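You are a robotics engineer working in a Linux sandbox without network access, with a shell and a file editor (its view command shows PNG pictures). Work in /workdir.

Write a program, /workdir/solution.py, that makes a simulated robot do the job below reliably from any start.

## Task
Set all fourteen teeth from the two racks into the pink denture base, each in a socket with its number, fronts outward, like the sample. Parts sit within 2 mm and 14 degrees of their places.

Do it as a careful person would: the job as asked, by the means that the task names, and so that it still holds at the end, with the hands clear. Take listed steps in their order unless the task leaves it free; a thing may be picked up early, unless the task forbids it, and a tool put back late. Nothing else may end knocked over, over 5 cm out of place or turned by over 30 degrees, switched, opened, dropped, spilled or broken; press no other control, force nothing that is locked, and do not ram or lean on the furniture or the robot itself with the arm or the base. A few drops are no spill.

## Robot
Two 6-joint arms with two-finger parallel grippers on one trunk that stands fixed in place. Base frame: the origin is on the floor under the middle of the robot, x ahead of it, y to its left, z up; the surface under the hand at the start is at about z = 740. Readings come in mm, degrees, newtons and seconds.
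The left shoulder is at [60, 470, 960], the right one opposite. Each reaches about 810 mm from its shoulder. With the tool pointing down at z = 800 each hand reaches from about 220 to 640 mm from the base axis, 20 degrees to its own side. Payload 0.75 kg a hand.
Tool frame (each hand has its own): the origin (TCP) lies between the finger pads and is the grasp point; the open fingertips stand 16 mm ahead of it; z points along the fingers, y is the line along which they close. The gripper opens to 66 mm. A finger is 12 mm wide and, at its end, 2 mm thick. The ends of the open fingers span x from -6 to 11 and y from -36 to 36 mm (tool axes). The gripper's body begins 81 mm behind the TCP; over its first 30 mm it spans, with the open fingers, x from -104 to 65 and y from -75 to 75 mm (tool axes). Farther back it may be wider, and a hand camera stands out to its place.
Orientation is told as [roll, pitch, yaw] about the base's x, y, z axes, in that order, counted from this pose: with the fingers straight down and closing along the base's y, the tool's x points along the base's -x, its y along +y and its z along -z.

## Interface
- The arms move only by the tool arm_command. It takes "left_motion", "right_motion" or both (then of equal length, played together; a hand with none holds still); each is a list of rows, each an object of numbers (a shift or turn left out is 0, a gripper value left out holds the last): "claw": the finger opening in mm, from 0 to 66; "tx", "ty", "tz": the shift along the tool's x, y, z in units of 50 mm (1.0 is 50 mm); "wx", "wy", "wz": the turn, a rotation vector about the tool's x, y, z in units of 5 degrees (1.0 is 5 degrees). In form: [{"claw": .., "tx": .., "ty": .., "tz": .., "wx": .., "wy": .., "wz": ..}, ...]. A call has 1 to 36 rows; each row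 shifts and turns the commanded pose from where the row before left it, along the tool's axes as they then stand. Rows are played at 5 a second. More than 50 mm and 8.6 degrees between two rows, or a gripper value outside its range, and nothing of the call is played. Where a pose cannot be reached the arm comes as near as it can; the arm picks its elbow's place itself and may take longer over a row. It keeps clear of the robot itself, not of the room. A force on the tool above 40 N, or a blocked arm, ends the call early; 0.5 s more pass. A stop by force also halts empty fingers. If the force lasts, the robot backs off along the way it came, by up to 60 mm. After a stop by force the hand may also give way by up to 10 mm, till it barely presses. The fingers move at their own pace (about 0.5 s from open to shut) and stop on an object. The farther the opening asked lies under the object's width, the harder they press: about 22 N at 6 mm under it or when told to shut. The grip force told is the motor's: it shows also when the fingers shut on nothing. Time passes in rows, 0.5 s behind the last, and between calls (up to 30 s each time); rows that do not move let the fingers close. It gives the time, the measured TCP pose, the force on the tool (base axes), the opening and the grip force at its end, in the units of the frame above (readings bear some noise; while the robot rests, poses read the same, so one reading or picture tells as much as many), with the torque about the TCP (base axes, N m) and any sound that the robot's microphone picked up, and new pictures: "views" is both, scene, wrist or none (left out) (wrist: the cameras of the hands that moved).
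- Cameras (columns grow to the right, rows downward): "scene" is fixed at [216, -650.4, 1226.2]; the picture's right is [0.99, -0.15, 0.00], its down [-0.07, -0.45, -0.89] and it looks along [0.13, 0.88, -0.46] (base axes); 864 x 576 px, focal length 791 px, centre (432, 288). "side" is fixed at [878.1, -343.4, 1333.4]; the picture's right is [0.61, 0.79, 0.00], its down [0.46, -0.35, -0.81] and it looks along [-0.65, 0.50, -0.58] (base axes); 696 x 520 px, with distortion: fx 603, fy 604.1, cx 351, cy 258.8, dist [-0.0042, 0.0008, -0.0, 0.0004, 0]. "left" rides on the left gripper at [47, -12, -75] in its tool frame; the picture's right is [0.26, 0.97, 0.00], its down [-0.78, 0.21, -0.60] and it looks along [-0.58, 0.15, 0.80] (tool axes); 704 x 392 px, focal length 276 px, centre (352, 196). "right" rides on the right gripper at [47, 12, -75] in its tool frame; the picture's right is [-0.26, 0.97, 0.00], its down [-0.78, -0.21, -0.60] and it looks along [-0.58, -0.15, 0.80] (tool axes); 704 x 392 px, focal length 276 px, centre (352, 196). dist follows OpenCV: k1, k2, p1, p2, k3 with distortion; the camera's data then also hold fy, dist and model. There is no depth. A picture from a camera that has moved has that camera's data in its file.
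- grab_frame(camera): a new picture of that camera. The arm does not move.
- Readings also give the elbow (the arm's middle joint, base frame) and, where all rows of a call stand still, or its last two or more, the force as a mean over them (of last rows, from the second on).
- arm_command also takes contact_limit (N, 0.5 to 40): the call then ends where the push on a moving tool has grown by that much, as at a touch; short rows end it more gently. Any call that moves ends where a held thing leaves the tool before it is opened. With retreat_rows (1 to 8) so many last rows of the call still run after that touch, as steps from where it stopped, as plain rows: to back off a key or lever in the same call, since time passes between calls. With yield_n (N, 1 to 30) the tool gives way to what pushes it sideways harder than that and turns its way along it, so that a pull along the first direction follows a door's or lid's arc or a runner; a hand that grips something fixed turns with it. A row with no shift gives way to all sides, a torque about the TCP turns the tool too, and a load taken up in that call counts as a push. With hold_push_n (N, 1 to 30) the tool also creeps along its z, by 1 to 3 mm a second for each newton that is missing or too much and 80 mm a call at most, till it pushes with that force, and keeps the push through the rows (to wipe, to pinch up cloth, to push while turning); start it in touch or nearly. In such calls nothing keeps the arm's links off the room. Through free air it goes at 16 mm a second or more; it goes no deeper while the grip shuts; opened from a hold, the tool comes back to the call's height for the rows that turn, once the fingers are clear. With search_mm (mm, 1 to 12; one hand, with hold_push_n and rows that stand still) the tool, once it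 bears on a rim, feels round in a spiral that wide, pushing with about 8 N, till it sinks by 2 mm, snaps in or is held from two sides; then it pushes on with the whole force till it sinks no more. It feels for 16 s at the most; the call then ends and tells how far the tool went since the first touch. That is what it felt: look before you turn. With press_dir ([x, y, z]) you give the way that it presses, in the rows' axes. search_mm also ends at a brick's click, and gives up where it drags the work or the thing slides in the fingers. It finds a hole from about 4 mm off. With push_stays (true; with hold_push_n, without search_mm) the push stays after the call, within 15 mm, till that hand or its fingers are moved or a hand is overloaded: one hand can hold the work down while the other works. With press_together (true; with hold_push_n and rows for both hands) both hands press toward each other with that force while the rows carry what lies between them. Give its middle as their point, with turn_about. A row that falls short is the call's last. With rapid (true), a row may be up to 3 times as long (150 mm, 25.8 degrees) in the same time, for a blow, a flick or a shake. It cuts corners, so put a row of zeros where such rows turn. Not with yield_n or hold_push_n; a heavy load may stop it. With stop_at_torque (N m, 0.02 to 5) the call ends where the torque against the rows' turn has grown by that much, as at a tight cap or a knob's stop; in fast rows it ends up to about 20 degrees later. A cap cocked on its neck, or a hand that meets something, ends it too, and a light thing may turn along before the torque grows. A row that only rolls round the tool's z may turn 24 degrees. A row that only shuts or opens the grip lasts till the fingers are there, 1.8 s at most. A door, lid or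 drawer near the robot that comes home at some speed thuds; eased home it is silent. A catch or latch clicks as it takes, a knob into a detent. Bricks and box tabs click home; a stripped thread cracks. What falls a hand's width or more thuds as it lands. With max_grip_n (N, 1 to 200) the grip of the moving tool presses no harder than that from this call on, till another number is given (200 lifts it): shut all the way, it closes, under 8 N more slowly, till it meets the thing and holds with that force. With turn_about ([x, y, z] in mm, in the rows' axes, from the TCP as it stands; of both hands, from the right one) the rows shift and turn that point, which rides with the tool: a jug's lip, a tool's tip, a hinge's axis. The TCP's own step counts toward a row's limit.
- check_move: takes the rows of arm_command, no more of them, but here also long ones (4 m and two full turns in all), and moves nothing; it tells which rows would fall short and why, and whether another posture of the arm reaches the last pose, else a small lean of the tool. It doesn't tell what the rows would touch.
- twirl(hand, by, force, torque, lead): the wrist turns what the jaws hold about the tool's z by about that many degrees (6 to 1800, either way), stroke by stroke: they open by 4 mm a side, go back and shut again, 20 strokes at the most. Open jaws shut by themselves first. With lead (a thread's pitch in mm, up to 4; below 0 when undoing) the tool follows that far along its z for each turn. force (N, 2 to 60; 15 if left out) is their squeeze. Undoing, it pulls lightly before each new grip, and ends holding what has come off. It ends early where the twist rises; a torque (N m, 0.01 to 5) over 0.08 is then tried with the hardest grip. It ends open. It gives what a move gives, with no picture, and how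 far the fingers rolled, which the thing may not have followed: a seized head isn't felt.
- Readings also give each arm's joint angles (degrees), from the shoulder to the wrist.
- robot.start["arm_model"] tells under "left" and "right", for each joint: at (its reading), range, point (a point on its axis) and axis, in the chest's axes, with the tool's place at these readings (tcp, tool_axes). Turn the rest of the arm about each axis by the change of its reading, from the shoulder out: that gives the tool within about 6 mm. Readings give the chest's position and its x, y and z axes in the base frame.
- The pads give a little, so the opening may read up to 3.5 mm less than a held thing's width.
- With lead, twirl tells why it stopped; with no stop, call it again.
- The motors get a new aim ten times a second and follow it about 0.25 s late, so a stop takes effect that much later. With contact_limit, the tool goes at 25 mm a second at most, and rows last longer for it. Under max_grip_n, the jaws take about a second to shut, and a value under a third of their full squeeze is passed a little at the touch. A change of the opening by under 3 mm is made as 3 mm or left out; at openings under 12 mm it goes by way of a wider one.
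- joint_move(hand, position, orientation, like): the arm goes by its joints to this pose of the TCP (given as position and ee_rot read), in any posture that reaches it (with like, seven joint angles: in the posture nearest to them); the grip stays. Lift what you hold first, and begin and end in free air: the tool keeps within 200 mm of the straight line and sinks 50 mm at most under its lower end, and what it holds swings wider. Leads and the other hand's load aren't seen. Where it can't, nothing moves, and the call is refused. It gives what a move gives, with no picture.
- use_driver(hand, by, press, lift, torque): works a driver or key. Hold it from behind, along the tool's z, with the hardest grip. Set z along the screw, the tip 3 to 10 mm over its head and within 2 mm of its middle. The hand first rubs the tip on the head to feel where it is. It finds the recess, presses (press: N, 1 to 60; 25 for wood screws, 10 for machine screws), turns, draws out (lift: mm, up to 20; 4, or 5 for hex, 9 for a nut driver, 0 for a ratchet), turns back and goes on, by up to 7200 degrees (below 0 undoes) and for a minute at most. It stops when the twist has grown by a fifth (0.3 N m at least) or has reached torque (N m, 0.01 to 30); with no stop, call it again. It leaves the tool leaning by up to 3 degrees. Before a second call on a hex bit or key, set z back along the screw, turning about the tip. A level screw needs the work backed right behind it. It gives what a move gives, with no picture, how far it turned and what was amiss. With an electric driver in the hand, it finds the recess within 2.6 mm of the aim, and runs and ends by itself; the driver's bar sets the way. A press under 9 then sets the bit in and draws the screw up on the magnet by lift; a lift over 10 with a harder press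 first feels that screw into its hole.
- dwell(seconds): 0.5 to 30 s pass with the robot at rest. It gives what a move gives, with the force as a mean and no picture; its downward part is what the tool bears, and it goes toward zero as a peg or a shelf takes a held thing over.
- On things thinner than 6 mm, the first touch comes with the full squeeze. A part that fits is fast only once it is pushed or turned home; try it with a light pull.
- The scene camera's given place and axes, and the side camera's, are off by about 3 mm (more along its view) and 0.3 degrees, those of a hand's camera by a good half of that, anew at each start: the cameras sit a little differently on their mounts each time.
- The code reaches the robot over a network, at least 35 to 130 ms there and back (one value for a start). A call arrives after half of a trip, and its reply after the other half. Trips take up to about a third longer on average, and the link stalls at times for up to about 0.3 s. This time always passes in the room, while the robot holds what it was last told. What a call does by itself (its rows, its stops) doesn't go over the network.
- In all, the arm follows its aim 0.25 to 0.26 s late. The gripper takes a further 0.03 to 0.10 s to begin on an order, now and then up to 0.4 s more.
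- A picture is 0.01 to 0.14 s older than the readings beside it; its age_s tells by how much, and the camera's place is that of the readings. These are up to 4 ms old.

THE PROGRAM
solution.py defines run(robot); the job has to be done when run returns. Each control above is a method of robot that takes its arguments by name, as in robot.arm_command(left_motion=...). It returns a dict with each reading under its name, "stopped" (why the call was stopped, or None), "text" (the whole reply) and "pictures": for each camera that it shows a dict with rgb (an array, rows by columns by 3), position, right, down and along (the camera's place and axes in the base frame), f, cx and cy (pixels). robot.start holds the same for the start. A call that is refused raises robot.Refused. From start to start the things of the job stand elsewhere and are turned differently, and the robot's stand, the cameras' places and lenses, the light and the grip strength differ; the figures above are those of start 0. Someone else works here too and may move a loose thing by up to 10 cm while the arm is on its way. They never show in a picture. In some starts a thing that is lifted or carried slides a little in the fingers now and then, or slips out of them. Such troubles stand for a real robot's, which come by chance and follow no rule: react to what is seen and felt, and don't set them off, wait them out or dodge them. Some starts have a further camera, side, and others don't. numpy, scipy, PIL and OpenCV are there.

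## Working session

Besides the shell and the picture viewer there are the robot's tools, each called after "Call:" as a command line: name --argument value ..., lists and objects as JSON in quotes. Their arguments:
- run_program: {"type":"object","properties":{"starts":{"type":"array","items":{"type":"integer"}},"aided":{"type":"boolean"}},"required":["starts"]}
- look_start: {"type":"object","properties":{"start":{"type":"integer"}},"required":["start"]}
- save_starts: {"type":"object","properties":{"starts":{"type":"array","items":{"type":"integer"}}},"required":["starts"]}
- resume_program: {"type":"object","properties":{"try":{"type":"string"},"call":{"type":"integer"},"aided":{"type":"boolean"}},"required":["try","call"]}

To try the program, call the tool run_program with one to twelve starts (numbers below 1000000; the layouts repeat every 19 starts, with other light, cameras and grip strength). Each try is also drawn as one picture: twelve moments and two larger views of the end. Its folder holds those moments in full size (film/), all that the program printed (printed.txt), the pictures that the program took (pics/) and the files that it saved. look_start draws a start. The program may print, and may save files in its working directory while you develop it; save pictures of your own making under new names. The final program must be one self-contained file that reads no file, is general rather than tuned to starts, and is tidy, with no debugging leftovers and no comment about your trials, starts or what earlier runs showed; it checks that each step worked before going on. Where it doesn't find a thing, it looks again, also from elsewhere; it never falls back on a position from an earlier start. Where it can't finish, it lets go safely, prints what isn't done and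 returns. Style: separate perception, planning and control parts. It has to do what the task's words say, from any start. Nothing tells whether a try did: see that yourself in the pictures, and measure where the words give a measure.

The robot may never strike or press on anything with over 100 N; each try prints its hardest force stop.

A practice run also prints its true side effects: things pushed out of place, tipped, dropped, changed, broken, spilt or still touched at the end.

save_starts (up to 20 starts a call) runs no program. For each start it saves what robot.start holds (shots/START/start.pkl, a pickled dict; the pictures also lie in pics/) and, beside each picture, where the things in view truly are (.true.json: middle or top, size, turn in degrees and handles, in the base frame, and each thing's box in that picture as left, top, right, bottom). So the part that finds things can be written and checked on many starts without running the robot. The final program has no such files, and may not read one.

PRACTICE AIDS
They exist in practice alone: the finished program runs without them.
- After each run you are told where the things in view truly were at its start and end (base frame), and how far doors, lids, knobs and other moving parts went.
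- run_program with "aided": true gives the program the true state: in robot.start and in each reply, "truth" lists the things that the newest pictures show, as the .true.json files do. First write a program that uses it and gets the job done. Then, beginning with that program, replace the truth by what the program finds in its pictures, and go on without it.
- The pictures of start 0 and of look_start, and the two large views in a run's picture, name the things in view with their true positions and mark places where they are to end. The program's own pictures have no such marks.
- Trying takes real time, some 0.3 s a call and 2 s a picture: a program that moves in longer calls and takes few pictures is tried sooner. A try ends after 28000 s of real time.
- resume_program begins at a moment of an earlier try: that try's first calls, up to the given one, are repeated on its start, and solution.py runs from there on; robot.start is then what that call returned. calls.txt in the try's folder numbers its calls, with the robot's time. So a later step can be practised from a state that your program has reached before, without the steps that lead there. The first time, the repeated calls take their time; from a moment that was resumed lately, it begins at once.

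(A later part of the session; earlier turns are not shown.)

```bash
cd /workdir; cat src/m_arm.py src/n_survey.py dev/t2.py
```

```text
# ======================================================================================
# Control: one arm
# ======================================================================================

TRAVEL_Z = RIM_Z + 36       # the gripper crosses the table no lower than this


class Arm:
    """Moves one arm to true poses in spite of the sag and friction of its joints.

    Friction holds a joint still until its aim is a dead band away.  So a joint that is to
    move is aimed that much beyond its goal, and every move ends with all aims set back to
    the middles of their bands, where nothing creeps.
    """

    SAG = np.array([0, 0.0030, 0.0015, 0, 0, 0])        # degrees for each millimetre of lever

    def __init__(self, robot, hand):
        self.robot, self.hand = robot, hand
        self.chain = Chain(robot.start['arm_model'][hand], np.array(robot.start['chest position']))
        self.band = np.array([0.14, 1.2, 0.38, 0.13, 0.24, 0.14])
        self.bias = np.zeros(6)
        self.read(robot.start)
        self.aim = self.measured
        self.calibration = Calibration(self.chain, inverse(self.measured) @ camera_pose(robot.start['pictures'][hand]))

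    @property
    def tool(self):
        return self.calibration.tool(self.joints)

    def read(self, reply):
        rotation = Rotation.from_euler('xyz', reply[f'{self.hand}_ee_rot'], degrees=True).as_matrix()
        self.measured = pose(rotation, reply[f'{self.hand}_position']) @ FINGERS_DOWN
        self.joints = self.chain.solve(self.measured)
        self.opening = reply[f'{self.hand}_width']
        self.reply = reply

    def view(self):
        """The view of the hand's camera from where it stands."""
        picture = (self.reply.get('pictures') or {}).get(self.hand)
        if picture is None:
            picture = self.robot.grab_frame(camera=self.hand)['pictures'][self.hand]
        return View(picture, self.calibration, self.joints, self.opening)

    def jump(self, joints):
        """Go by the robot's own joint move, which also makes its aim known exactly."""
        aim = self.chain.tool(joints)
        angles = Rotation.from_matrix((aim @ inverse(FINGERS_DOWN))[:3, :3]).as_euler('xyz', degrees=True)
        self.read(self.robot.joint_move(hand=self.hand, position=aim[:3, 3].tolist(), orientation=angles.tolist()))
        self.aim = aim

    def play(self, aims, opening=None, look=False, **options):
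        """Send a row for each set of joint aims; True if all were played."""
        most_mm, most_degrees = (140, 24) if options.get('rapid') else (48, 8.2)
        rows = []
        for aim in self.chain.tool(np.array(aims)):
            step = step_of(inverse(self.aim) @ aim)
            count = int(max(length(step[:3]) / most_mm, length(step[3:]) / most_degrees)) + 1
            for index in range(count):
                travel = step[:3] @ motion(step * index / count)[:3, :3]
                values = np.r_[travel / 50, step[3:] / 5] / count
                rows.append(dict(zip(('tx', 'ty', 'tz', 'wx', 'wy', 'wz'), values.tolist())))
            self.aim = aim
        if opening is not None:
            rows[0]['claw'] = float(opening)
        while rows:
            part, rows = rows[:36], rows[36:]
            views = 'wrist' if look and not rows else 'none'
            self.read(self.robot.arm_command(**{f'{self.hand}_motion': part}, views=views, **options))
            if self.reply['stopped']:
                self.aim = self.measured
                return False
        return True

    def resting_aim(self, joints):
        return joints - self.SAG * self.chain.levers(joints) - self.bias

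    def follow(self, path, **options):
        """Pass through a list of joint angles and come to rest at the last."""
        aims, previous, way = [], self.joints, np.zeros(6)
        for joints in path:
            way = np.where(np.abs(joints - previous) > 0.02, np.sign(joints - previous), way)
            aims.append(self.resting_aim(joints) + way * self.band)
            previous = joints
        return self.play(aims + [aims[-1], self.resting_aim(path[-1])], **options)

    def travel(self, goal, floor=None, **options):
        """Swing to some joint angles; on the way the gripper keeps above floor."""
        distance = length(self.chain.tool(goal)[:3, 3] - self.measured[:3, 3])
        count = int(max(distance / 45, np.abs(goal - self.joints).max() / 16)) + 2
        share = (1 - np.cos(np.linspace(0, np.pi, count + 1)[1:, None])) / 2
        path = self.joints + share * (goal - self.joints)
        if floor is not None:
            outline = gripper_points(WIDE_OPEN)
            for joints in path[:-1]:
                heights = carry(self.calibration.tool(joints), outline)[:, 2]
                joints[1] += max(floor - heights.min(), 0) / self.chain.jacobian(joints, outline[heights.argmin()])[1, 2]
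        return self.follow(path, rapid=True, **options)

    def glide(self, goal, pace=10.0, **options):
        """Take the tool straight to a true pose, pace millimetres to the row."""
        start = self.tool
        step = step_of(inverse(start) @ goal)
        count = int(max(length(step[:3]) / pace, length(step[3:]) / 6)) + 1
        path = [self.calibration.solve(start @ motion(step * index / count)) for index in range(1, count + 1)]
        return self.follow(np.clip(path, Chain.LOWEST - 3, Chain.HIGHEST + 3), **options)

    def nudge(self, change, learn=True, **options):
        """Turn some joints a little while friction holds the others; learn their bands from it."""
        goal, way = self.joints + change, np.sign(change)
        rest = self.resting_aim(goal)
        done = self.play([rest + way * self.band] * 2 + [rest], **options)
        if done and learn:
            miss = np.clip(self.joints - goal, -0.6, 0.6)
            self.bias += np.where(way, 0.15, 0.35) * miss
            self.band = np.maximum(self.band - 0.08 * way * miss, 0.08)
        return done

    def settle(self, point, target, level=0.3, height=0.8, tries=14):
        """Bring a point of the tool to a target within some tolerances; True if it got there."""
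        for _ in range(tries):
            error = target - carry(self.tool, point)
            if length(error[:2]) <= level and abs(error[2]) <= height:
                return True
            used = [0, 1, 4] if abs(error[2]) > 0.7 * height else [0, 4]
            swings = self.chain.jacobian(self.joints, point)[used, :len(used)]
            angles = np.linalg.solve(swings.T, error[:len(used)])
            change = np.zeros(6)
            change[used] = np.clip(angles * (np.abs(angles) * length(swings) > 0.6 * level), -3, 3)
            if not self.nudge(change):
                return False
        return False

    def grip(self, opening, **options):
        """Move the fingers alone."""
        return self.play([self.resting_aim(self.joints)] * 2, opening, **options)


# ======================================================================================
# Control: looking round and calibrating
# ======================================================================================

class Trouble(Exception):
    """A step did not work."""


def park(arm):
    """Fold an arm away on its own side."""
    joints = np.array([np.copysign(10, -arm.chain.shoulder[1]), 0, 108, 0, 72, 0], float)
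    if np.abs(arm.joints - joints).max() > 8:
        arm.travel(joints, floor=TRAVEL_Z + 20)
        arm.jump(joints)


def survey(arm):
    """Views of the part of the table that an arm reaches."""
    views, inward = [], -np.sign(arm.chain.shoulder[1])
    for azimuth, radius, lean, spin in ((14, 370, 0, 20), (12, 540, 0, -30), (26, 600, 14, 25), (32, 450, 0, -50),
                                        (45, 350, -8, 10), (56, 480, 0, -25), (44, 590, 10, 0)):
        tool = (shift(*arm.chain.shoulder[:2], TABLE_Z + 150) @ turn('z', inward * azimuth) @ shift(radius, 0, 0)
                @ turn('y', 180 - lean) @ turn('z', inward * spin))
        arm.travel(arm.calibration.solve(tool), opening=WIDE_OPEN, look=True)
        views.append(arm.view())
    return views


def face(arm, target, distance, lean, side_lean, spin):
    """Joint angles that put a target into the finger-free half of the hand's view.

    The hand leans further outward than asked where it could not reach otherwise.
    """
    azimuth = heading(target - arm.chain.shoulder)
    for extra in range(0, 50, 3):
        tool = (shift(*target) @ turn('z', azimuth) @ turn('x', side_lean) @ turn('y', 180 - lean - extra)
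                @ turn('z', spin) @ shift(-8, 0, -distance - FINGERTIP[2]))
        joints = arm.calibration.solve(tool)
        if arm.chain.allows(joints, 5) and lean + extra <= 40:
            return joints
    return None


def sight_base(view, near):
    """The base's pose as a view shows it, whether or not its camera is calibrated; or None."""
    places = [place for place in pink_places(view) if gap(place, near) < 90]
    if places:
        _, base = match_base(view, min(places, key=lambda place: gap(place, near)), (0.88, 0.94, 1.0, 1.06, 1.12))
        base, agreeing = fit_base(view, base, (9, 9, 9, 6, 6, 6), (5, 3, 2, 1.5, 1.5))
        if agreeing > 110:
            return base
    return None


def circle_base(arm, near):
    """Look at the base from many sides: the matched rims and the base's pose in each view."""
    sightings, place = [], np.r_[near[:2], RIM_Z]
    for distance, lean, side_lean, spin in ((70, 0, 0, 0), (50, 0, 0, -75), (45, 0, 22, -150), (45, 24, 0, -95),
                                            (40, 20, -20, -10), (45, 0, -24, 80), (50, 0, 0, 155), (45, 26, 18, 60)):
        joints = face(arm, place, distance, lean, side_lean, spin)
        if joints is None:
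            continue
        arm.travel(joints, floor=TRAVEL_Z, opening=WIDE_OPEN, look=True)
        view = arm.view()
        base = sight_base(view, place)
        if base is not None:
            sightings.append((rim_edges(view, base, 1.5), base))
            place = np.r_[base[:2, 3], base[2, 3] if len(sightings) > 1 else max(base[2, 3], RIM_Z)]
        elif not sightings:
            break
    return sightings


def look_round(arms):
    """Calibrate both arms.  Returns the base's pose and the places that may hold teeth."""
    views = []
    for arm in arms:
        views += survey(arm)
        park(arm)
    fingers = []
    for arm in arms:
        own = [view for view in views if view.calibration is arm.calibration]
        for reach in (14, 5, 2):
            edges = [finger_edges(view, reach) for view in own[1:5]]
            calibrate(edges, [], [], np.eye(4), np.zeros((0, 3)))
        fingers += edges
    for view in views:
        view.relocate()
    pink = [place for view in views for place in pink_places(view)]
    pink.sort(key=lambda place: abs(place[1]))
    sightings, tried = [], []
    for place in pink:
        if not sightings and all(gap(place, other) > 60 for other in tried):
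            tried.append(place)
            for arm in sorted(arms, key=lambda arm: gap(arm.chain.shoulder, place)):
                if arm is arms[0] or True:
                    sightings += circle_base(arm, place)
                    park(arm)
    if not sightings:
        raise Trouble('the pink base was not found')
    rims = [edges for edges, _ in sightings]
    base = standing(*sightings[0][1][:2, 3], RIM_Z, yaw_of(sightings[0][1]))
    base, _, typical = calibrate(fingers, rims, [], base, np.zeros((0, 3)))
    for view in views:
        view.relocate()
    seen = [(view, ivory_spots(view)) for view in views + [edges.view for edges in rims]]
    for radius in (10, 6, 4):
        marks, votes, chances, spots = gather_spots(seen, radius)
        sure = (votes >= 3) & (votes > 0.5 * chances)
        renumber = np.cumsum(sure) - 1
        spots = [(view, renumber[which[sure[which]]], pixels[sure[which]]) for view, which, pixels in spots]
        base, _, typical = calibrate(fingers, rims, spots, base, marks[sure])
    return base, gather_spots(seen, 7)[:3], views


def keep(tag,**kw):
    _K.append(dict(tag=tag,n=_R.n,**kw));_pk.dump(_K,open('keep.pkl','wb'))
_K=[]
def kv(tag,arm,**kw):
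    v=arm.view();keep(tag,hand=arm.hand,joints=v.joints,opening=v.opening,cal=(arm.calibration.values,arm.calibration.nominal_mount),**kw);return v
def examine(arm,place,ground):
    views=[]
    for j in viewpoints(arm,np.r_[place[:2],SPOT_Z],ground):
        arm.travel(j,floor=TRAVEL_Z if not views else CLUTTER_Z+18,opening=40,look=True);views.append(kv('examine',arm,place=place))
        if len(views)>=3:
            M=recognise_standing(Patches(views,standing_hull(place),.75),place,list(SHAPES));m=M[0];alt=([x for x in M if not x.resembles(m,35)]+M[-1:])[0]
            if alt.cost>1.25*m.cost or len(views)>5: break
    note('examined',m.shape.kind,m.frame[:3,3],'%.1f'%yaw_of(m.frame),len(views),'margin %.2f'%(alt.cost/m.cost),'off',m.offsets.ravel());return m
def look_again(view,m,spread=(2,2,.01,0,0,2)):
    P=Patches([view],standing_hull(m.frame[:3,3]),.75);m=P.refine(m.shape,m.frame,spread,slack=.01);P.separate(P.outline([m]));return P.refine(m.shape,m.frame,spread,slack=.01)
def run(robot):
    arms=[Arm(robot,h) for h in('left','right')]
    for a in arms: a.jump(np.array([np.copysign(10,-a.chain.shoulder[1]),0,108,0,72,0],float))
    base,(marks,votes,chances),views=look_round(arms);note('base',base[:3,3],yaw_of(base));ground=Ground(base);keep('base',base=base)
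    T=[t for t in robot.start['truth'] if 'size' in t and max(t['size'])<25 and t['tilt']<5];T.sort(key=lambda t:(t['size'][2],-t['centre'][1]));filled=[];last=None
    for k,t in enumerate(T):
        place=marks[gap(marks,t['centre']).argmin()];arm=min(arms,key=lambda a:gap(a.chain.shoulder,place));note('-----',t['name'],t['centre'],t['yaw'])
        if last not in(None,arm): park(last)
        last=arm;m=examine(arm,place,ground)
        O=sorted([x for s in SOCKETS if s.kind==m.shape.kind and s not in filled for x in transfers(arms,m,s,filled,ground)],key=lambda x:x.cost+(x.hold.sideways!=(k%2==1))*4)
        if not O: note('no transfer');continue
        x=O[0];h=x.hold;room=room_to_sink(h,x.socket,x.flip,filled);note('plan',x.arm.hand,x.socket.name,'side',h.sideways,'lean',h.lean,'w %.1f'%h.width,'cost %.1f'%x.cost,'room',room)
        if x.arm is not arm: park(arm);arm=last=x.arm
        arm.travel(arm.calibration.solve(shift(0,0,45)@m.frame@h.tool),floor=CLUTTER_Z+18,opening=h.approach)
        arm.glide(shift(0,0,11)@m.frame@h.tool,12,look=True);m2=look_again(kv('pre',arm,kind=m.shape.kind,frame=m.frame),m);note('pre',step_of(inverse(m.frame)@m2.frame),'%.0f'%m2.cost)
        goal=m2.frame@h.tool;arm.glide(goal,5);note('glide err',step_of(inverse(goal)@arm.tool));ok=arm.settle(FINGERTIP,carry(goal,FINGERTIP),.5,.7,6);note('settle',ok,carry(inverse(goal)@arm.tool,FINGERTIP)-FINGERTIP)
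        m3=look_again(kv('at',arm,kind=m.shape.kind,frame=m2.frame),m2);note('at',step_of(inverse(m2.frame)@m3.frame),'%.0f'%m3.cost)
        held=inverse(arm.tool)@m3.frame;t0=arm.tool;force=(200,8)[k//2%2]
        arm.grip(0,max_grip_n=force,look=True);note('grip',force,arm.opening,arm.reply[arm.hand+'_grasp_force'],'moved',step_of(inverse(t0)@arm.tool));kv('grip',arm,kind=m.shape.kind,held=held)
        held[1,3]=inverse(h.tool)[1,3]
        arm.glide(shift(0,0,30)@arm.tool,10,look=True);kv('lift',arm,kind=m.shape.kind,held=held);note('lift',arm.opening)
        def put(b,z): return b@x.socket.frame@turn('z',x.flip)@shift(0,0,z)@inverse(held)
        arm.glide(shift(0,0,45)@arm.tool,20)
        over=put(base,28);ray=unit(carry(over,held[:3,3])-(over@arm.calibration.mount)[:3,3]);over=shift(*np.r_[(base[:3,3]-ray*36/-ray[2]-carry(over,held[:3,3]))[:2],0])@over
        if strain(arm,over)==np.inf: over=put(base,28)
        arm.travel(arm.calibration.solve(over),floor=TRAVEL_Z,look=True);v=kv('over',arm,kind=m.shape.kind,held=held,filled=[s.name for s in filled]);note('over',arm.opening)
        b,n=fit_base(v,base,(1.5,1.5,1,.1,.1,.3),filled=filled,others=[(m.shape,inverse(base)@arm.tool@held)]);note('base',n,step_of(inverse(base)@b))
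        arm.glide(put(b,13),10,look=True);v=kv('hover',arm,kind=m.shape.kind,held=held,filled=[s.name for s in filled])
        b2,n=fit_base(v,b,(.7,.7,.3,.05,.05,.1),(2,1.5),filled=filled,others=[(m.shape,inverse(b)@arm.tool@held)]);note('base',n,step_of(inverse(base)@b2))
        tip=held[:3,3];S=b2@x.socket.frame
        def rel(): return carry(inverse(S)@arm.tool,tip)
        for attempt in range(3):
            arm.glide(put(b2,2.5),4);J=arm.chain.jacobian(arm.joints,tip)[1];n0=_R.n
            ok=arm.settle(tip,S[:3,3]+J/J[2]*3-J/J[2]*.5*[1,1,0],.4,1.0,8);note('settled',ok,_R.n-n0,rel());kv('low',arm,kind=m.shape.kind,held=held,S=S)
            arm.nudge(np.array([0,-(rel()[2]+4)/J[2],0,0,0,0]),learn=False,look=True);note('down',rel(),arm.opening,arm.reply[arm.hand+'_force']);kv('down',arm,kind=m.shape.kind,held=held,S=S)
            if rel()[2]<-1.5: break
        if rel()[2]>-room+1:
            arm.glide(put(b2,-room-1),3,look=True);note('deeper',rel(),arm.opening);kv('deeper',arm,kind=m.shape.kind,held=held,S=S)
        arm.grip(arm.opening+4.5,look=True);kv('open',arm,kind=m.shape.kind,held=held,S=S);note('open',rel(),arm.opening)
        arm.glide(shift(0,0,28)@arm.tool,8);filled.append(x.socket)
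        arm.glide(shift(*-20*unit(arm.tool[:3,0]*[1,1,0]))@arm.tool,20,opening=40,look=True);kv('after',arm,socket=x.socket.name,filled=[s.name for s in filled],base=b2)
    for a in arms: park(a)
```

Call:
run_program --starts '[0,14]' --aided true

```text
start 0: the program ran to its end; ended at 824 s after 488 calls; force stops 0; side effects: none; picture: runs/010_start0/film.png
truly, at the start (base frame, mm): pink denture base middle [324.0, 70.0, 772.0], turned -43.0 degrees; central incisor middle [329.0, -31.0, 749.0], turned 78.0 degrees; lateral incisor middle [514.0, -11.0, 748.0], turned -126.0 degrees; canine middle [606.0, 56.0, 749.0], turned 53.0 degrees; premolar middle [378.0, 210.0, 748.0], turned 68.0 degrees; premolar middle [376.0, 165.0, 748.0], turned 129.0 degrees; molar middle [492.0, 230.0, 748.0], turned -69.0 degrees; molar middle [561.0, 237.0, 748.0], turned 3.0 degrees; central incisor middle [420.0, 49.0, 749.0], turned -174.0 degrees; lateral incisor middle [461.0, -101.0, 748.0], turned 70.0 degrees; canine middle [503.0, 125.0, 749.0], turned 90.0 degrees; premolar middle [363.0, -132.0, 748.0], turned -72.0 degrees; premolar middle [472.0, 37.0, 748.0], turned -15.0 degrees; molar middle [429.0, 115.0, 748.0], turned 7.0 degrees; molar middle [472.0, -170.0, 748.0], turned -104.0 degrees; dial middle [580.0, 310.0, 788.0], turned to 0.0 degrees (shut 0.0, open 355.0)
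truly, at the end (base frame, mm): pink denture base middle [324.0, 70.0, 772.0], turned -43.0 degrees; central incisor middle [311.0, 49.0, 806.0], turned -31.0 degrees; lateral incisor middle [333.0, 81.0, 798.0], turned -18.0 degrees; canine middle [326.0, 47.0, 806.0], turned 9.0 degrees; premolar middle [303.0, 80.0, 806.0], turned -137.0 degrees; premolar middle [332.0, 66.0, 798.0], turned 114.0 degrees; molar middle [347.0, 57.0, 805.0], turned 37.0 degrees; molar middle [315.0, 100.0, 805.0], turned -127.0 degrees; central incisor middle [305.0, 55.0, 806.0], turned -54.0 degrees; lateral incisor middle [318.0, 47.0, 805.0], turned -10.0 degrees; canine middle [319.0, 61.0, 798.0], turned -98.0 degrees; premolar middle [340.0, 52.0, 805.0], turned -151.0 degrees; premolar middle [320.0, 72.0, 798.0], turned -69.0 degrees; molar middle [309.0, 92.0, 805.0], turned -122.0 degrees; molar middle [355.0, 64.0, 805.0], turned -137.0 degrees; sample denture middle [408.0, -275.0, 760.0], turned -90.0 degrees
truly, parts that move: dial turns from 0 (shut) to 355 (open) degrees: 0 at the start, 0 to 0 on the way, 0 at the end; kitchen scale tare button slides from 0 (shut) to 2 (open) mm: -0 at the start, -0 to -0 on the way, -0 at the end
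#483 t816 down [-2.29 0.53 -4.22] 5.3 [1.1, -3.2, -0.7]
#484 t817 open [-2.73 0.44 -4.03] 8.4
wall 1219 cpu 78

start 14: the program ran to its end; ended at 767 s after 425 calls; force stops 0; side effects: dt l2 is still touched; picture: runs/010_start14/film.png
truly, at the start (base frame, mm): pink denture base middle [388.0, 4.0, 772.0], turned 98.0 degrees; central incisor middle [517.0, -112.0, 749.0], turned -177.0 degrees; lateral incisor middle [347.0, 91.0, 748.0], turned 83.0 degrees; canine middle [473.0, 19.0, 749.0], turned 3.0 degrees; premolar middle [556.0, 66.0, 748.0], turned -95.0 degrees; premolar middle [549.0, -21.0, 748.0], turned -7.0 degrees; molar middle [526.0, 172.0, 748.0], turned -4.0 degrees; molar middle [537.0, 253.0, 748.0], turned 9.0 degrees; central incisor middle [497.0, 18.0, 749.0], turned -25.0 degrees; lateral incisor middle [488.0, 50.0, 748.0], turned 157.0 degrees; canine middle [476.0, -44.0, 749.0], turned -29.0 degrees; premolar middle [510.0, -167.0, 748.0], turned -168.0 degrees; premolar middle [415.0, -116.0, 748.0], turned 87.0 degrees; molar middle [379.0, -210.0, 748.0], turned 14.0 degrees; molar middle [530.0, 25.0, 748.0], turned 166.0 degrees; tooth rack middle [470.0, 190.0, 746.0], turned -90.0 degrees
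truly, at the end (base frame, mm): pink denture base middle [388.0, 3.0, 772.0], turned 98.0 degrees; central incisor middle [411.0, 11.0, 806.0], turned 109.0 degrees; lateral incisor middle [331.0, -395.0, 955.0], turned 146.0 degrees; canine middle [406.0, -12.0, 806.0], turned 46.0 degrees; premolar middle [400.0, -16.0, 805.0], turned -146.0 degrees; premolar middle [394.0, 25.0, 805.0], turned -19.0 degrees; molar middle [375.0, -26.0, 805.0], turned 11.0 degrees; molar middle [378.0, 28.0, 805.0], turned 176.0 degrees; central incisor middle [497.0, 18.0, 749.0], turned -25.0 degrees; lateral incisor middle [421.0, -20.0, 795.0], turned -37.0 degrees; canine middle [476.0, -44.0, 749.0], turned -29.0 degrees; premolar middle [387.0, 27.0, 805.0], turned -13.0 degrees; premolar middle [394.0, -20.0, 805.0], turned -154.0 degrees; molar middle [385.0, -23.0, 805.0], turned -162.0 degrees; molar middle [368.0, 28.0, 805.0], turned -178.0 degrees; sample denture middle [458.0, -325.0, 760.0], turned -90.0 degrees
truly, parts that move: dial turns from 0 (shut) to 355 (open) degrees: 0 at the start, 0 to 0 on the way, 0 at the end; kitchen scale tare button slides from 0 (shut) to 2 (open) mm: -0 at the start, -0 to -0 on the way, -0 at the end
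#423 t760 examined canine [468.69 -42.02 739.84] -29.7 3 margin 2.71 off [-1.14 -0.22 -0.87 0.41 -0.27 -0.25]
#423 t760 no transfer
wall 1136 cpu 79
```

```bash
cd /workdir; cat runs/010_start0/out.txt | cut -c1-170
```

```text
#33 t75 base [323.34 71.14 804.00] -42.56624335377276
#33 t75 ----- molar [561.0, 237.0, 748.0] 3.0
#36 t88 examined molar [559.85 237.83 738.84] 1.8 3 margin 1.42 off [0.81 -0.53 0.86 0.27 -0.19 -1.01]
#36 t88 plan left 7 left side False lean 0 w 9.8 cost 0.0 room 7.0
#38 t97 pre [-0.28 -0.08 0.00 0.00 0.00 0.49] 1146
#39 t99 glide err [-0.76 0.58 -1.95 -0.00 -0.11 0.08]
#44 t105 settle True [-0.39 -0.24 -0.27]
#45 t105 at [0.30 -0.01 0.00 0.00 0.00 -1.32] 1726
#46 t106 grip 200 8.6 22.0 moved [-0.20 -0.11 -0.10 -0.00 -0.10 0.00]
#47 t108 lift 8.6
#49 t113 over 8.6
#49 t113 base 99 [-0.09 0.18 -0.02 -0.01 0.01 0.11]
#50 t114 base 92 [-0.17 0.09 0.01 -0.02 0.02 0.11]
#54 t120 settled True 3 [0.14 1.00 3.11]
#56 t121 down [0.30 -0.79 -3.67] 8.6 [1.8, -1.1, -1.5]
#57 t122 deeper [0.81 -0.08 -7.96] 8.6
#58 t124 open [0.83 0.06 -7.86] 12.7
#60 t127 ----- molar [492.0, 230.0, 748.0] -69.0
#63 t136 examined molar [490.93 230.25 738.35] 112.8 3 margin 1.68 off [0.56 -0.42 1.01 0.57 -0.12 -1.01]
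#63 t136 plan left 6 right side True lean 0 w 9.0 cost 1.0 room 7.0
#65 t146 pre [-0.52 -0.12 0.00 0.00 0.00 -0.60] 967
#66 t148 glide err [-0.21 -1.06 -0.43 0.18 0.04 0.06]
#68 t150 settle True [0.40 -0.23 -0.16]
#69 t150 at [-0.01 0.31 -0.00 0.00 0.00 -1.63] 1308
#70 t151 grip 200 7.7 22.3 moved [-0.09 0.50 -0.60 -0.00 0.00 -0.00]
#71 t153 lift 7.7
#73 t158 over 7.7
#73 t158 base 142 [-0.62 -0.48 -0.27 0.01 -0.00 0.14]
#74 t160 base 138 [-0.68 -0.68 0.03 0.01 -0.01 0.18]
#81 t169 settled True 6 [0.01 -0.50 3.75]
#83 t170 down [0.26 0.42 -2.41] 7.7 [-2.5, 2.4, 0.4]
#84 t171 deeper [-0.02 -0.29 -8.22] 7.4
#85 t173 open [-0.16 -0.90 -8.33] 11.5
#87 t176 ----- molar [429.0, 115.0, 748.0] 7.0
#90 t184 examined molar [427.48 116.16 738.23] 4.7 3 margin 1.42 off [-0.50 -0.34 -0.61 -0.61 0.68 0.15]
#90 t184 plan left 6 left side False lean 0 w 9.8 cost 0.0 room 7.0
#92 t193 pre [0.58 0.13 0.00 0.00 0.00 2.91] 1271
#93 t195 glide err [-0.21 -0.52 -1.69 0.10 -0.26 0.04]
#97 t200 settle True [0.13 -0.37 0.52]
#98 t200 at [-0.17 -0.30 -0.00 0.00 0.00 0.72] 1754
#99 t201 grip 8 9.4 5.3 moved [-0.09 -0.11 -0.10 -0.00 -0.00 -0.00]
#100 t202 lift 9.1
#102 t207 over 9.1
#102 t207 base 96 [-0.29 0.13 0.28 0.02 0.00 0.22]
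#103 t209 base 79 [-0.38 0.09 0.13 0.03 -0.00 0.24]
#112 t220 settled False 8 [0.72 1.20 2.57]
#114 t221 down [-0.01 -0.55 -3.79] 8.9 [1.0, -2.3, -0.6]
#115 t222 deeper [0.90 -0.26 -8.82] 8.9
#116 t223 open [0.90 -0.26 -8.72] 13.9
#118 t226 ----- molar [472.0, -170.0, 748.0] -104.0
#123 t239 examined molar [470.48 -169.61 738.30] 76.0 3 margin 1.68 off [-0.79 -0.65 -0.04 -0.13 -0.61 1.18]
#123 t239 plan right 7 right side False lean 16 w 9.8 cost 1.4 room 7.0
#125 t248 pre [-0.79 0.08 0.00 0.00 0.00 -0.94] 984
#126 t250 glide err [-0.25 -0.68 -1.19 0.16 0.17 -0.11]
#128 t252 settle True [0.06 -0.28 -0.10]
#129 t252 at [-0.12 -0.17 0.00 0.00 0.00 0.02] 1780
#130 t253 grip 8 9.1 13.1 moved [-0.26 -0.06 -0.13 0.08 -0.10 -0.09]
#131 t255 lift 8.9
#133 t259 over 8.9
#133 t259 base 111 [-0.22 -0.15 0.26 0.00 0.00 0.21]
#134 t262 base 65 [0.02 -0.49 0.35 0.00 0.01 0.15]
#137 t266 settled True 2 [0.52 0.42 3.45]
#139 t267 down [-0.88 0.14 -0.12] 8.9 [-4.9, -9.8, -1.9]
#145 t274 settled True 5 [0.54 0.14 2.96]
#147 t275 down [0.24 -0.43 -1.24] 8.9 [2.4, 6.0, -0.4]
#156 t286 settled False 8 [0.53 0.29 2.81]
#158 t287 down [-0.80 -0.19 -5.22] 8.9 [-2.5, -5.3, -0.9]
#159 t288 deeper [0.53 -0.12 -8.21] 8.9
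#160 t290 open [0.60 0.33 -8.19] 13.0
#162 t292 ----- premolar [378.0, 210.0, 748.0] 68.0
#167 t306 examined premolar [376.70 210.87 738.26] 70.3 3 margin 1.93 off [0.48 -0.59 0.77 0.83 -0.08 -1.08]
#167 t306 plan left 5 left side False lean 0 w 8.2 cost 0.0 room 4.0
#169 t314 pre [-0.20 0.23 -0.00 0.00 0.00 -0.10] 544
#170 t315 glide err [0.69 1.89 0.97 -0.22 -0.05 0.03]
#174 t320 settle True [-0.04 0.32 0.07]
#175 t320 at [0.31 0.16 -0.00 0.00 0.00 0.17] 521
#176 t322 grip 200 7.0 22.4 moved [-0.09 0.35 -0.10 -0.10 -0.10 0.00]
#177 t323 lift 7.0
#179 t328 over 7.0
#179 t328 base 93 [-0.21 0.60 1.32 0.01 0.06 0.11]
#180 t330 base 91 [-0.80 0.70 1.38 0.01 0.06 0.11]
#189 t341 settled False 8 [0.55 0.63 2.83]
#191 t342 down [-0.47 -1.12 -3.23] 7.0 [-0.1, 0.7, -0.6]
#192 t344 open [-0.34 -1.16 -3.13] 11.0
#194 t347 ----- premolar [376.0, 165.0, 748.0] 129.0
#197 t355 examined premolar [375.01 165.87 738.38] 126.9 3 margin 1.77 off [0.29 -0.37 0.97 0.36 -0.83 -1.18]
#197 t355 plan left 4 right side True lean 0 w 5.9 cost 1.0 room 7.0
#199 t364 pre [-0.58 0.24 -0.00 0.00 0.00 2.30] 466
#200 t366 glide err [0.22 -1.65 1.76 0.24 -0.03 0.09]
#202 t368 settle True [-0.38 -0.13 -0.03]
#203 t368 at [0.05 0.15 -0.00 0.00 0.00 -2.96] 799
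#204 t369 grip 200 4.6 21.6 moved [0.42 -0.05 -0.20 -0.00 -0.10 -0.00]
#205 t371 lift 4.6
#207 t375 over 4.6
#207 t375 base 99 [-0.79 -0.13 1.14 0.02 0.03 -0.62]
#208 t377 base 114 [-0.75 -0.34 0.69 0.02 0.04 -0.55]
#215 t386 settled True 6 [0.54 -0.60 2.98]
#217 t387 down [0.23 0.67 -2.18] 4.6 [-1.3, 2.0, -0.5]
#218 t388 deeper [0.46 -0.35 -7.26] 4.6
#219 t389 open [0.12 -0.57 -7.16] 9.1
#221 t392 ----- premolar [472.0, 37.0, 748.0] -15.0
#224 t399 examined premolar [470.72 37.99 739.17] 163.4 3 margin 2.01 off [1.58 0.52 -0.57 -1.50 -0.59 0.02]
#224 t399 plan left 4 left side False lean -8 w 8.2 cost 1.1 room 5.5
#226 t408 pre [-0.85 0.36 0.00 0.00 0.00 -0.49] 532
#227 t410 glide err [0.60 0.29 -2.07 0.07 0.03 0.10]
#230 t413 settle True [-0.09 0.01 0.58]
#231 t413 at [0.15 0.20 -0.00 0.00 0.00 -2.73] 941
#232 t414 grip 8 7.2 16.4 moved [-0.31 0.11 -0.54 0.01 -0.20 -0.10]
#233 t416 lift 7.2
#235 t420 over 7.2
#235 t420 base 139 [-0.07 0.51 1.13 0.01 0.02 0.23]
#236 t422 base 88 [-0.15 0.60 1.06 0.01 0.02 0.24]
#245 t433 settled False 8 [-0.09 0.68 2.91]
#247 t434 down [-0.41 0.73 2.61] 7.2 [3.4, -5.9, 6.5]
#251 t439 settled True 3 [0.60 0.75 3.22]
#253 t440 down [0.29 0.75 2.74] 7.2 [0.2, 1.6, 5.1]
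#257 t445 settled True 3 [0.89 0.83 2.92]
#259 t446 down [0.42 1.23 2.34] 7.2 [-0.4, 0.2, 6.5]
#260 t448 deeper [0.84 2.30 1.62] 7.2
#261 t449 open [1.02 2.03 1.52] 11.3
#263 t452 ----- lateral incisor [514.0, -11.0, 748.0] -126.0
#268 t465 examined lateral incisor [513.09 -10.83 738.45] -127.0 3 margin 2.73 off [-0.20 -0.63 0.32 0.38 -0.64 0.75]
#268 t465 plan left 2 left side True lean 25 w 5.4 cost 4.9 room 7.0
#272 t479 pre [0.58 -0.01 -0.00 0.00 0.00 2.06] 371
#273 t481 glide err [-0.50 -2.15 -0.91 0.09 -0.05 -0.06]
#279 t488 settle False [1.18 -1.02 1.23]
#280 t488 at [-0.63 0.76 0.00 0.00 0.00 2.84] 567
#281 t489 grip 8 4.3 9.3 moved [-0.77 -0.16 -1.41 -0.04 0.10 -0.10]
#282 t491 lift 4.3
#284 t495 over 4.3
#284 t495 base 100 [-0.78 -1.68 -0.21 -0.01 -0.00 -0.02]
#285 t496 base 72 [-0.94 -1.79 -0.19 -0.01 -0.01 -0.03]
#292 t505 settled True 6 [1.04 0.11 2.35]
#294 t506 down [0.09 -0.00 -1.25] 4.3 [-0.7, -0.8, 2.6]
#301 t515 settled True 6 [1.17 0.18 2.45]
#303 t516 down [-0.67 -0.19 -1.34] 4.3 [-0.4, 1.7, 0.9]
#311 t525 settled True 7 [0.76 0.34 2.86]
#313 t526 down [-0.62 0.33 -1.23] 4.3 [-1.2, 4.1, 1.0]
#314 t529 deeper [1.89 2.02 -2.60] 4.6
#315 t530 open [2.27 1.48 -1.71] 9.1
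#317 t533 ----- lateral incisor [461.0, -101.0, 748.0] 70.0
#322 t546 examined lateral incisor [459.30 -100.26 738.60] 69.9 3 margin 3.01 off [-0.55 -0.18 -0.45 0.02 0.59 0.25]
#322 t546 plan right 2 right side False lean 16 w 5.0 cost 2.0 room 7.0
#324 t554 pre [-0.09 -0.26 -0.00 0.00 0.00 1.48] 607
#325 t556 glide err [1.76 0.73 2.24 -0.09 0.16 -0.22]
#329 t560 settle True [-0.02 0.27 0.34]
#330 t560 at [-0.14 0.19 -0.00 0.00 0.00 -0.26] 665
#331 t562 grip 200 4.6 21.5 moved [-0.52 0.42 -0.30 -0.15 -0.22 -0.19]
#332 t563 lift 4.6
#334 t568 over 4.6
#334 t568 base 85 [-0.11 -0.23 0.02 0.01 0.01 -0.13]
#335 t569 base 73 [-0.21 -0.18 0.11 0.01 0.01 -0.15]
#337 t572 settled True 1 [-0.21 0.56 2.68]
#339 t573 down [-0.54 -0.50 -3.07] 4.6 [-2.8, -10.0, -2.2]
#340 t574 deeper [0.12 0.03 -7.44] 4.6
#341 t575 open [0.01 0.29 -7.94] 9.1
#343 t578 ----- premolar [363.0, -132.0, 748.0] -72.0
#346 t587 examined premolar [361.88 -130.88 738.46] 107.7 3 margin 3.13 off [-0.58 0.61 -0.05 -0.12 0.69 0.24]
#346 t587 plan right 5 right side False lean 16 w 8.2 cost 1.3 room 5.0
#348 t594 pre [-0.05 0.46 0.00 0.00 0.00 -0.12] 871
#349 t596 glide err [1.09 0.70 2.27 -0.14 0.20 0.12]
#350 t597 settle True [-0.11 -0.10 0.63]
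#351 t597 at [0.20 -0.17 0.00 0.00 0.00 -0.52] 1172
#352 t598 grip 200 7.2 22.4 moved [0.26 -0.11 -0.06 0.07 0.11 0.29]
#353 t600 lift 7.2
#355 t604 over 7.2
#355 t604 base 63 [-0.41 -0.84 1.04 -0.01 -0.00 0.08]
#356 t606 base 129 [-0.08 -0.89 1.07 -0.01 0.00 0.05]
#361 t612 settled True 4 [0.71 0.63 2.75]
#363 t614 down [-0.65 -0.25 -2.01] 7.2 [-2.7, -6.1, -1.0]
#364 t615 deeper [0.29 0.06 -3.97] 7.2
#365 t616 open [0.29 0.06 -3.97] 12.0
#367 t619 ----- central incisor [420.0, 49.0, 749.0] -174.0
#372 t633 examined central incisor [419.07 49.18 739.26] -173.7 3 margin 1.38 off [-0.05 -0.62 -0.45 -0.56 1.18 -0.96]
#372 t633 plan left 1 left side False lean 0 w 4.1 cost 0.0 room 7.0
#374 t640 pre [-0.43 0.31 -0.00 0.00 0.00 0.79] 425
#375 t642 glide err [0.49 0.09 1.46 -0.04 0.30 0.05]
#379 t647 settle True [0.47 0.10 0.60]
#380 t647 at [0.25 -0.24 -0.00 0.00 0.00 -0.75] 612
#381 t648 grip 8 4.6 9.6 moved [0.40 0.05 -0.39 0.00 0.00 0.10]
#382 t650 lift 4.6
#384 t654 over 4.6
#384 t654 base 64 [-0.91 -0.31 1.58 -0.00 0.01 -0.17]
#385 t656 base 50 [-0.89 -0.71 1.57 0.00 0.01 -0.22]
#387 t659 settled True 1 [1.11 0.13 3.52]
#389 t660 down [0.10 0.11 -3.93] 4.6 [-1.1, 2.3, -1.5]
#390 t662 deeper [0.60 0.27 -8.34] 4.6
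#391 t663 open [0.74 0.29 -8.24] 8.9
#393 t666 ----- central incisor [329.0, -31.0, 749.0] 78.0
#398 t679 examined central incisor [328.22 -30.02 739.46] 76.8 3 margin 1.83 off [0.96 -0.85 -0.50 0.65 0.24 -0.98]
#398 t679 plan right 1 right side True lean 8 w 7.1 cost 3.7 room 3.0
#400 t688 pre [0.38 0.50 0.00 0.00 0.00 -1.10] 340
#401 t690 glide err [-0.61 -0.28 0.39 -0.08 -0.19 -0.07]
#402 t691 settle True [0.15 -0.30 0.28]
#403 t691 at [0.07 -0.42 0.00 0.00 0.00 -1.00] 470
#404 t692 grip 8 6.0 11.9 moved [0.00 0.00 0.00 0.00 0.00 0.00]
#405 t694 lift 6.0
#407 t698 over 6.0
#407 t698 base 82 [-0.07 -0.21 0.16 -0.00 -0.00 0.23]
#408 t700 base 38 [0.12 -0.49 0.16 -0.00 -0.00 0.24]
#410 t702 settled True 1 [-0.40 0.48 2.07]
#412 t704 down [-0.42 -1.52 -4.95] 6.0 [0.8, 2.0, -1.6]
#413 t705 open [-0.07 -1.59 -4.63] 8.6
#415 t708 ----- canine [503.0, 125.0, 749.0] 90.0
#420 t721 examined canine [501.13 124.66 738.48] 88.7 3 margin 2.05 off [0.37 -0.16 -0.47 -0.31 0.41 -0.53]
#420 t721 plan left 3 left side False lean 0 w 6.4 cost 0.0 room 4.5
#422 t731 pre [0.13 0.14 -0.00 0.00 0.00 0.87] 475
#423 t733 glide err [0.35 -0.14 -0.32 0.06 -0.12 0.01]
#423 t733 settle True [0.31 -0.16 -0.32]
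#424 t733 at [-0.12 0.36 0.00 0.00 0.00 2.57] 385
#425 t734 grip 200 5.3 22.5 moved [0.30 -0.41 -0.90 0.00 0.10 -0.00]
#426 t735 lift 5.3
#428 t741 over 5.3
#428 t741 base 93 [-0.81 0.58 1.97 -0.01 0.01 0.47]
#429 t742 base 89 [-0.74 0.22 2.16 -0.00 0.01 0.39]
#432 t747 settled True 2 [0.64 0.58 3.72]
#434 t748 down [-1.55 -0.58 -3.90] 5.3 [-1.5, 1.9, -0.3]
#435 t749 open [-1.41 -0.59 -3.81] 10.3
#437 t752 ----- canine [606.0, 56.0, 749.0] 53.0
#440 t760 examined canine [604.31 57.03 739.20] 57.9 3 margin 1.97 off [-0.02 0.77 0.73 0.01 -0.02 -0.97]
#440 t760 plan left 3 right side True lean 35 w 6.5 cost 27.0 room 1.0
#442 t767 pre [-0.09 -0.61 -0.00 0.00 0.00 -5.36] 880
#443 t769 glide err [-1.89 0.02 -1.74 0.05 -0.05 0.09]
#449 t776 settle False [-0.47 -0.26 -0.30]
#450 t776 at [0.10 -0.17 -0.00 0.00 0.00 -1.27] 1334
#451 t777 grip 200 5.3 21.6 moved [-0.12 0.06 -0.04 -0.00 0.00 -0.00]
#452 t779 lift 5.3
#454 t783 over 5.3
#454 t783 base 21 [1.34 1.47 -0.29 -0.00 0.00 0.03]
#455 t786 base 21 [1.15 1.60 -0.41 -0.00 0.01 0.02]
#463 t796 settled True 7 [0.62 -0.44 2.95]
#465 t797 down [0.25 0.98 -1.16] 5.3 [-1.8, 1.7, 2.8]
#474 t808 settled False 8 [0.15 -1.46 3.27]
#476 t809 down [-0.78 -0.34 -1.05] 5.3 [3.4, -1.2, 2.4]
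#481 t815 settled True 4 [0.15 -0.60 2.70]
#483 t816 down [-2.29 0.53 -4.22] 5.3 [1.1, -3.2, -0.7]
#484 t817 open [-2.73 0.44 -4.03] 8.4
wall 1219 cpu 78
```

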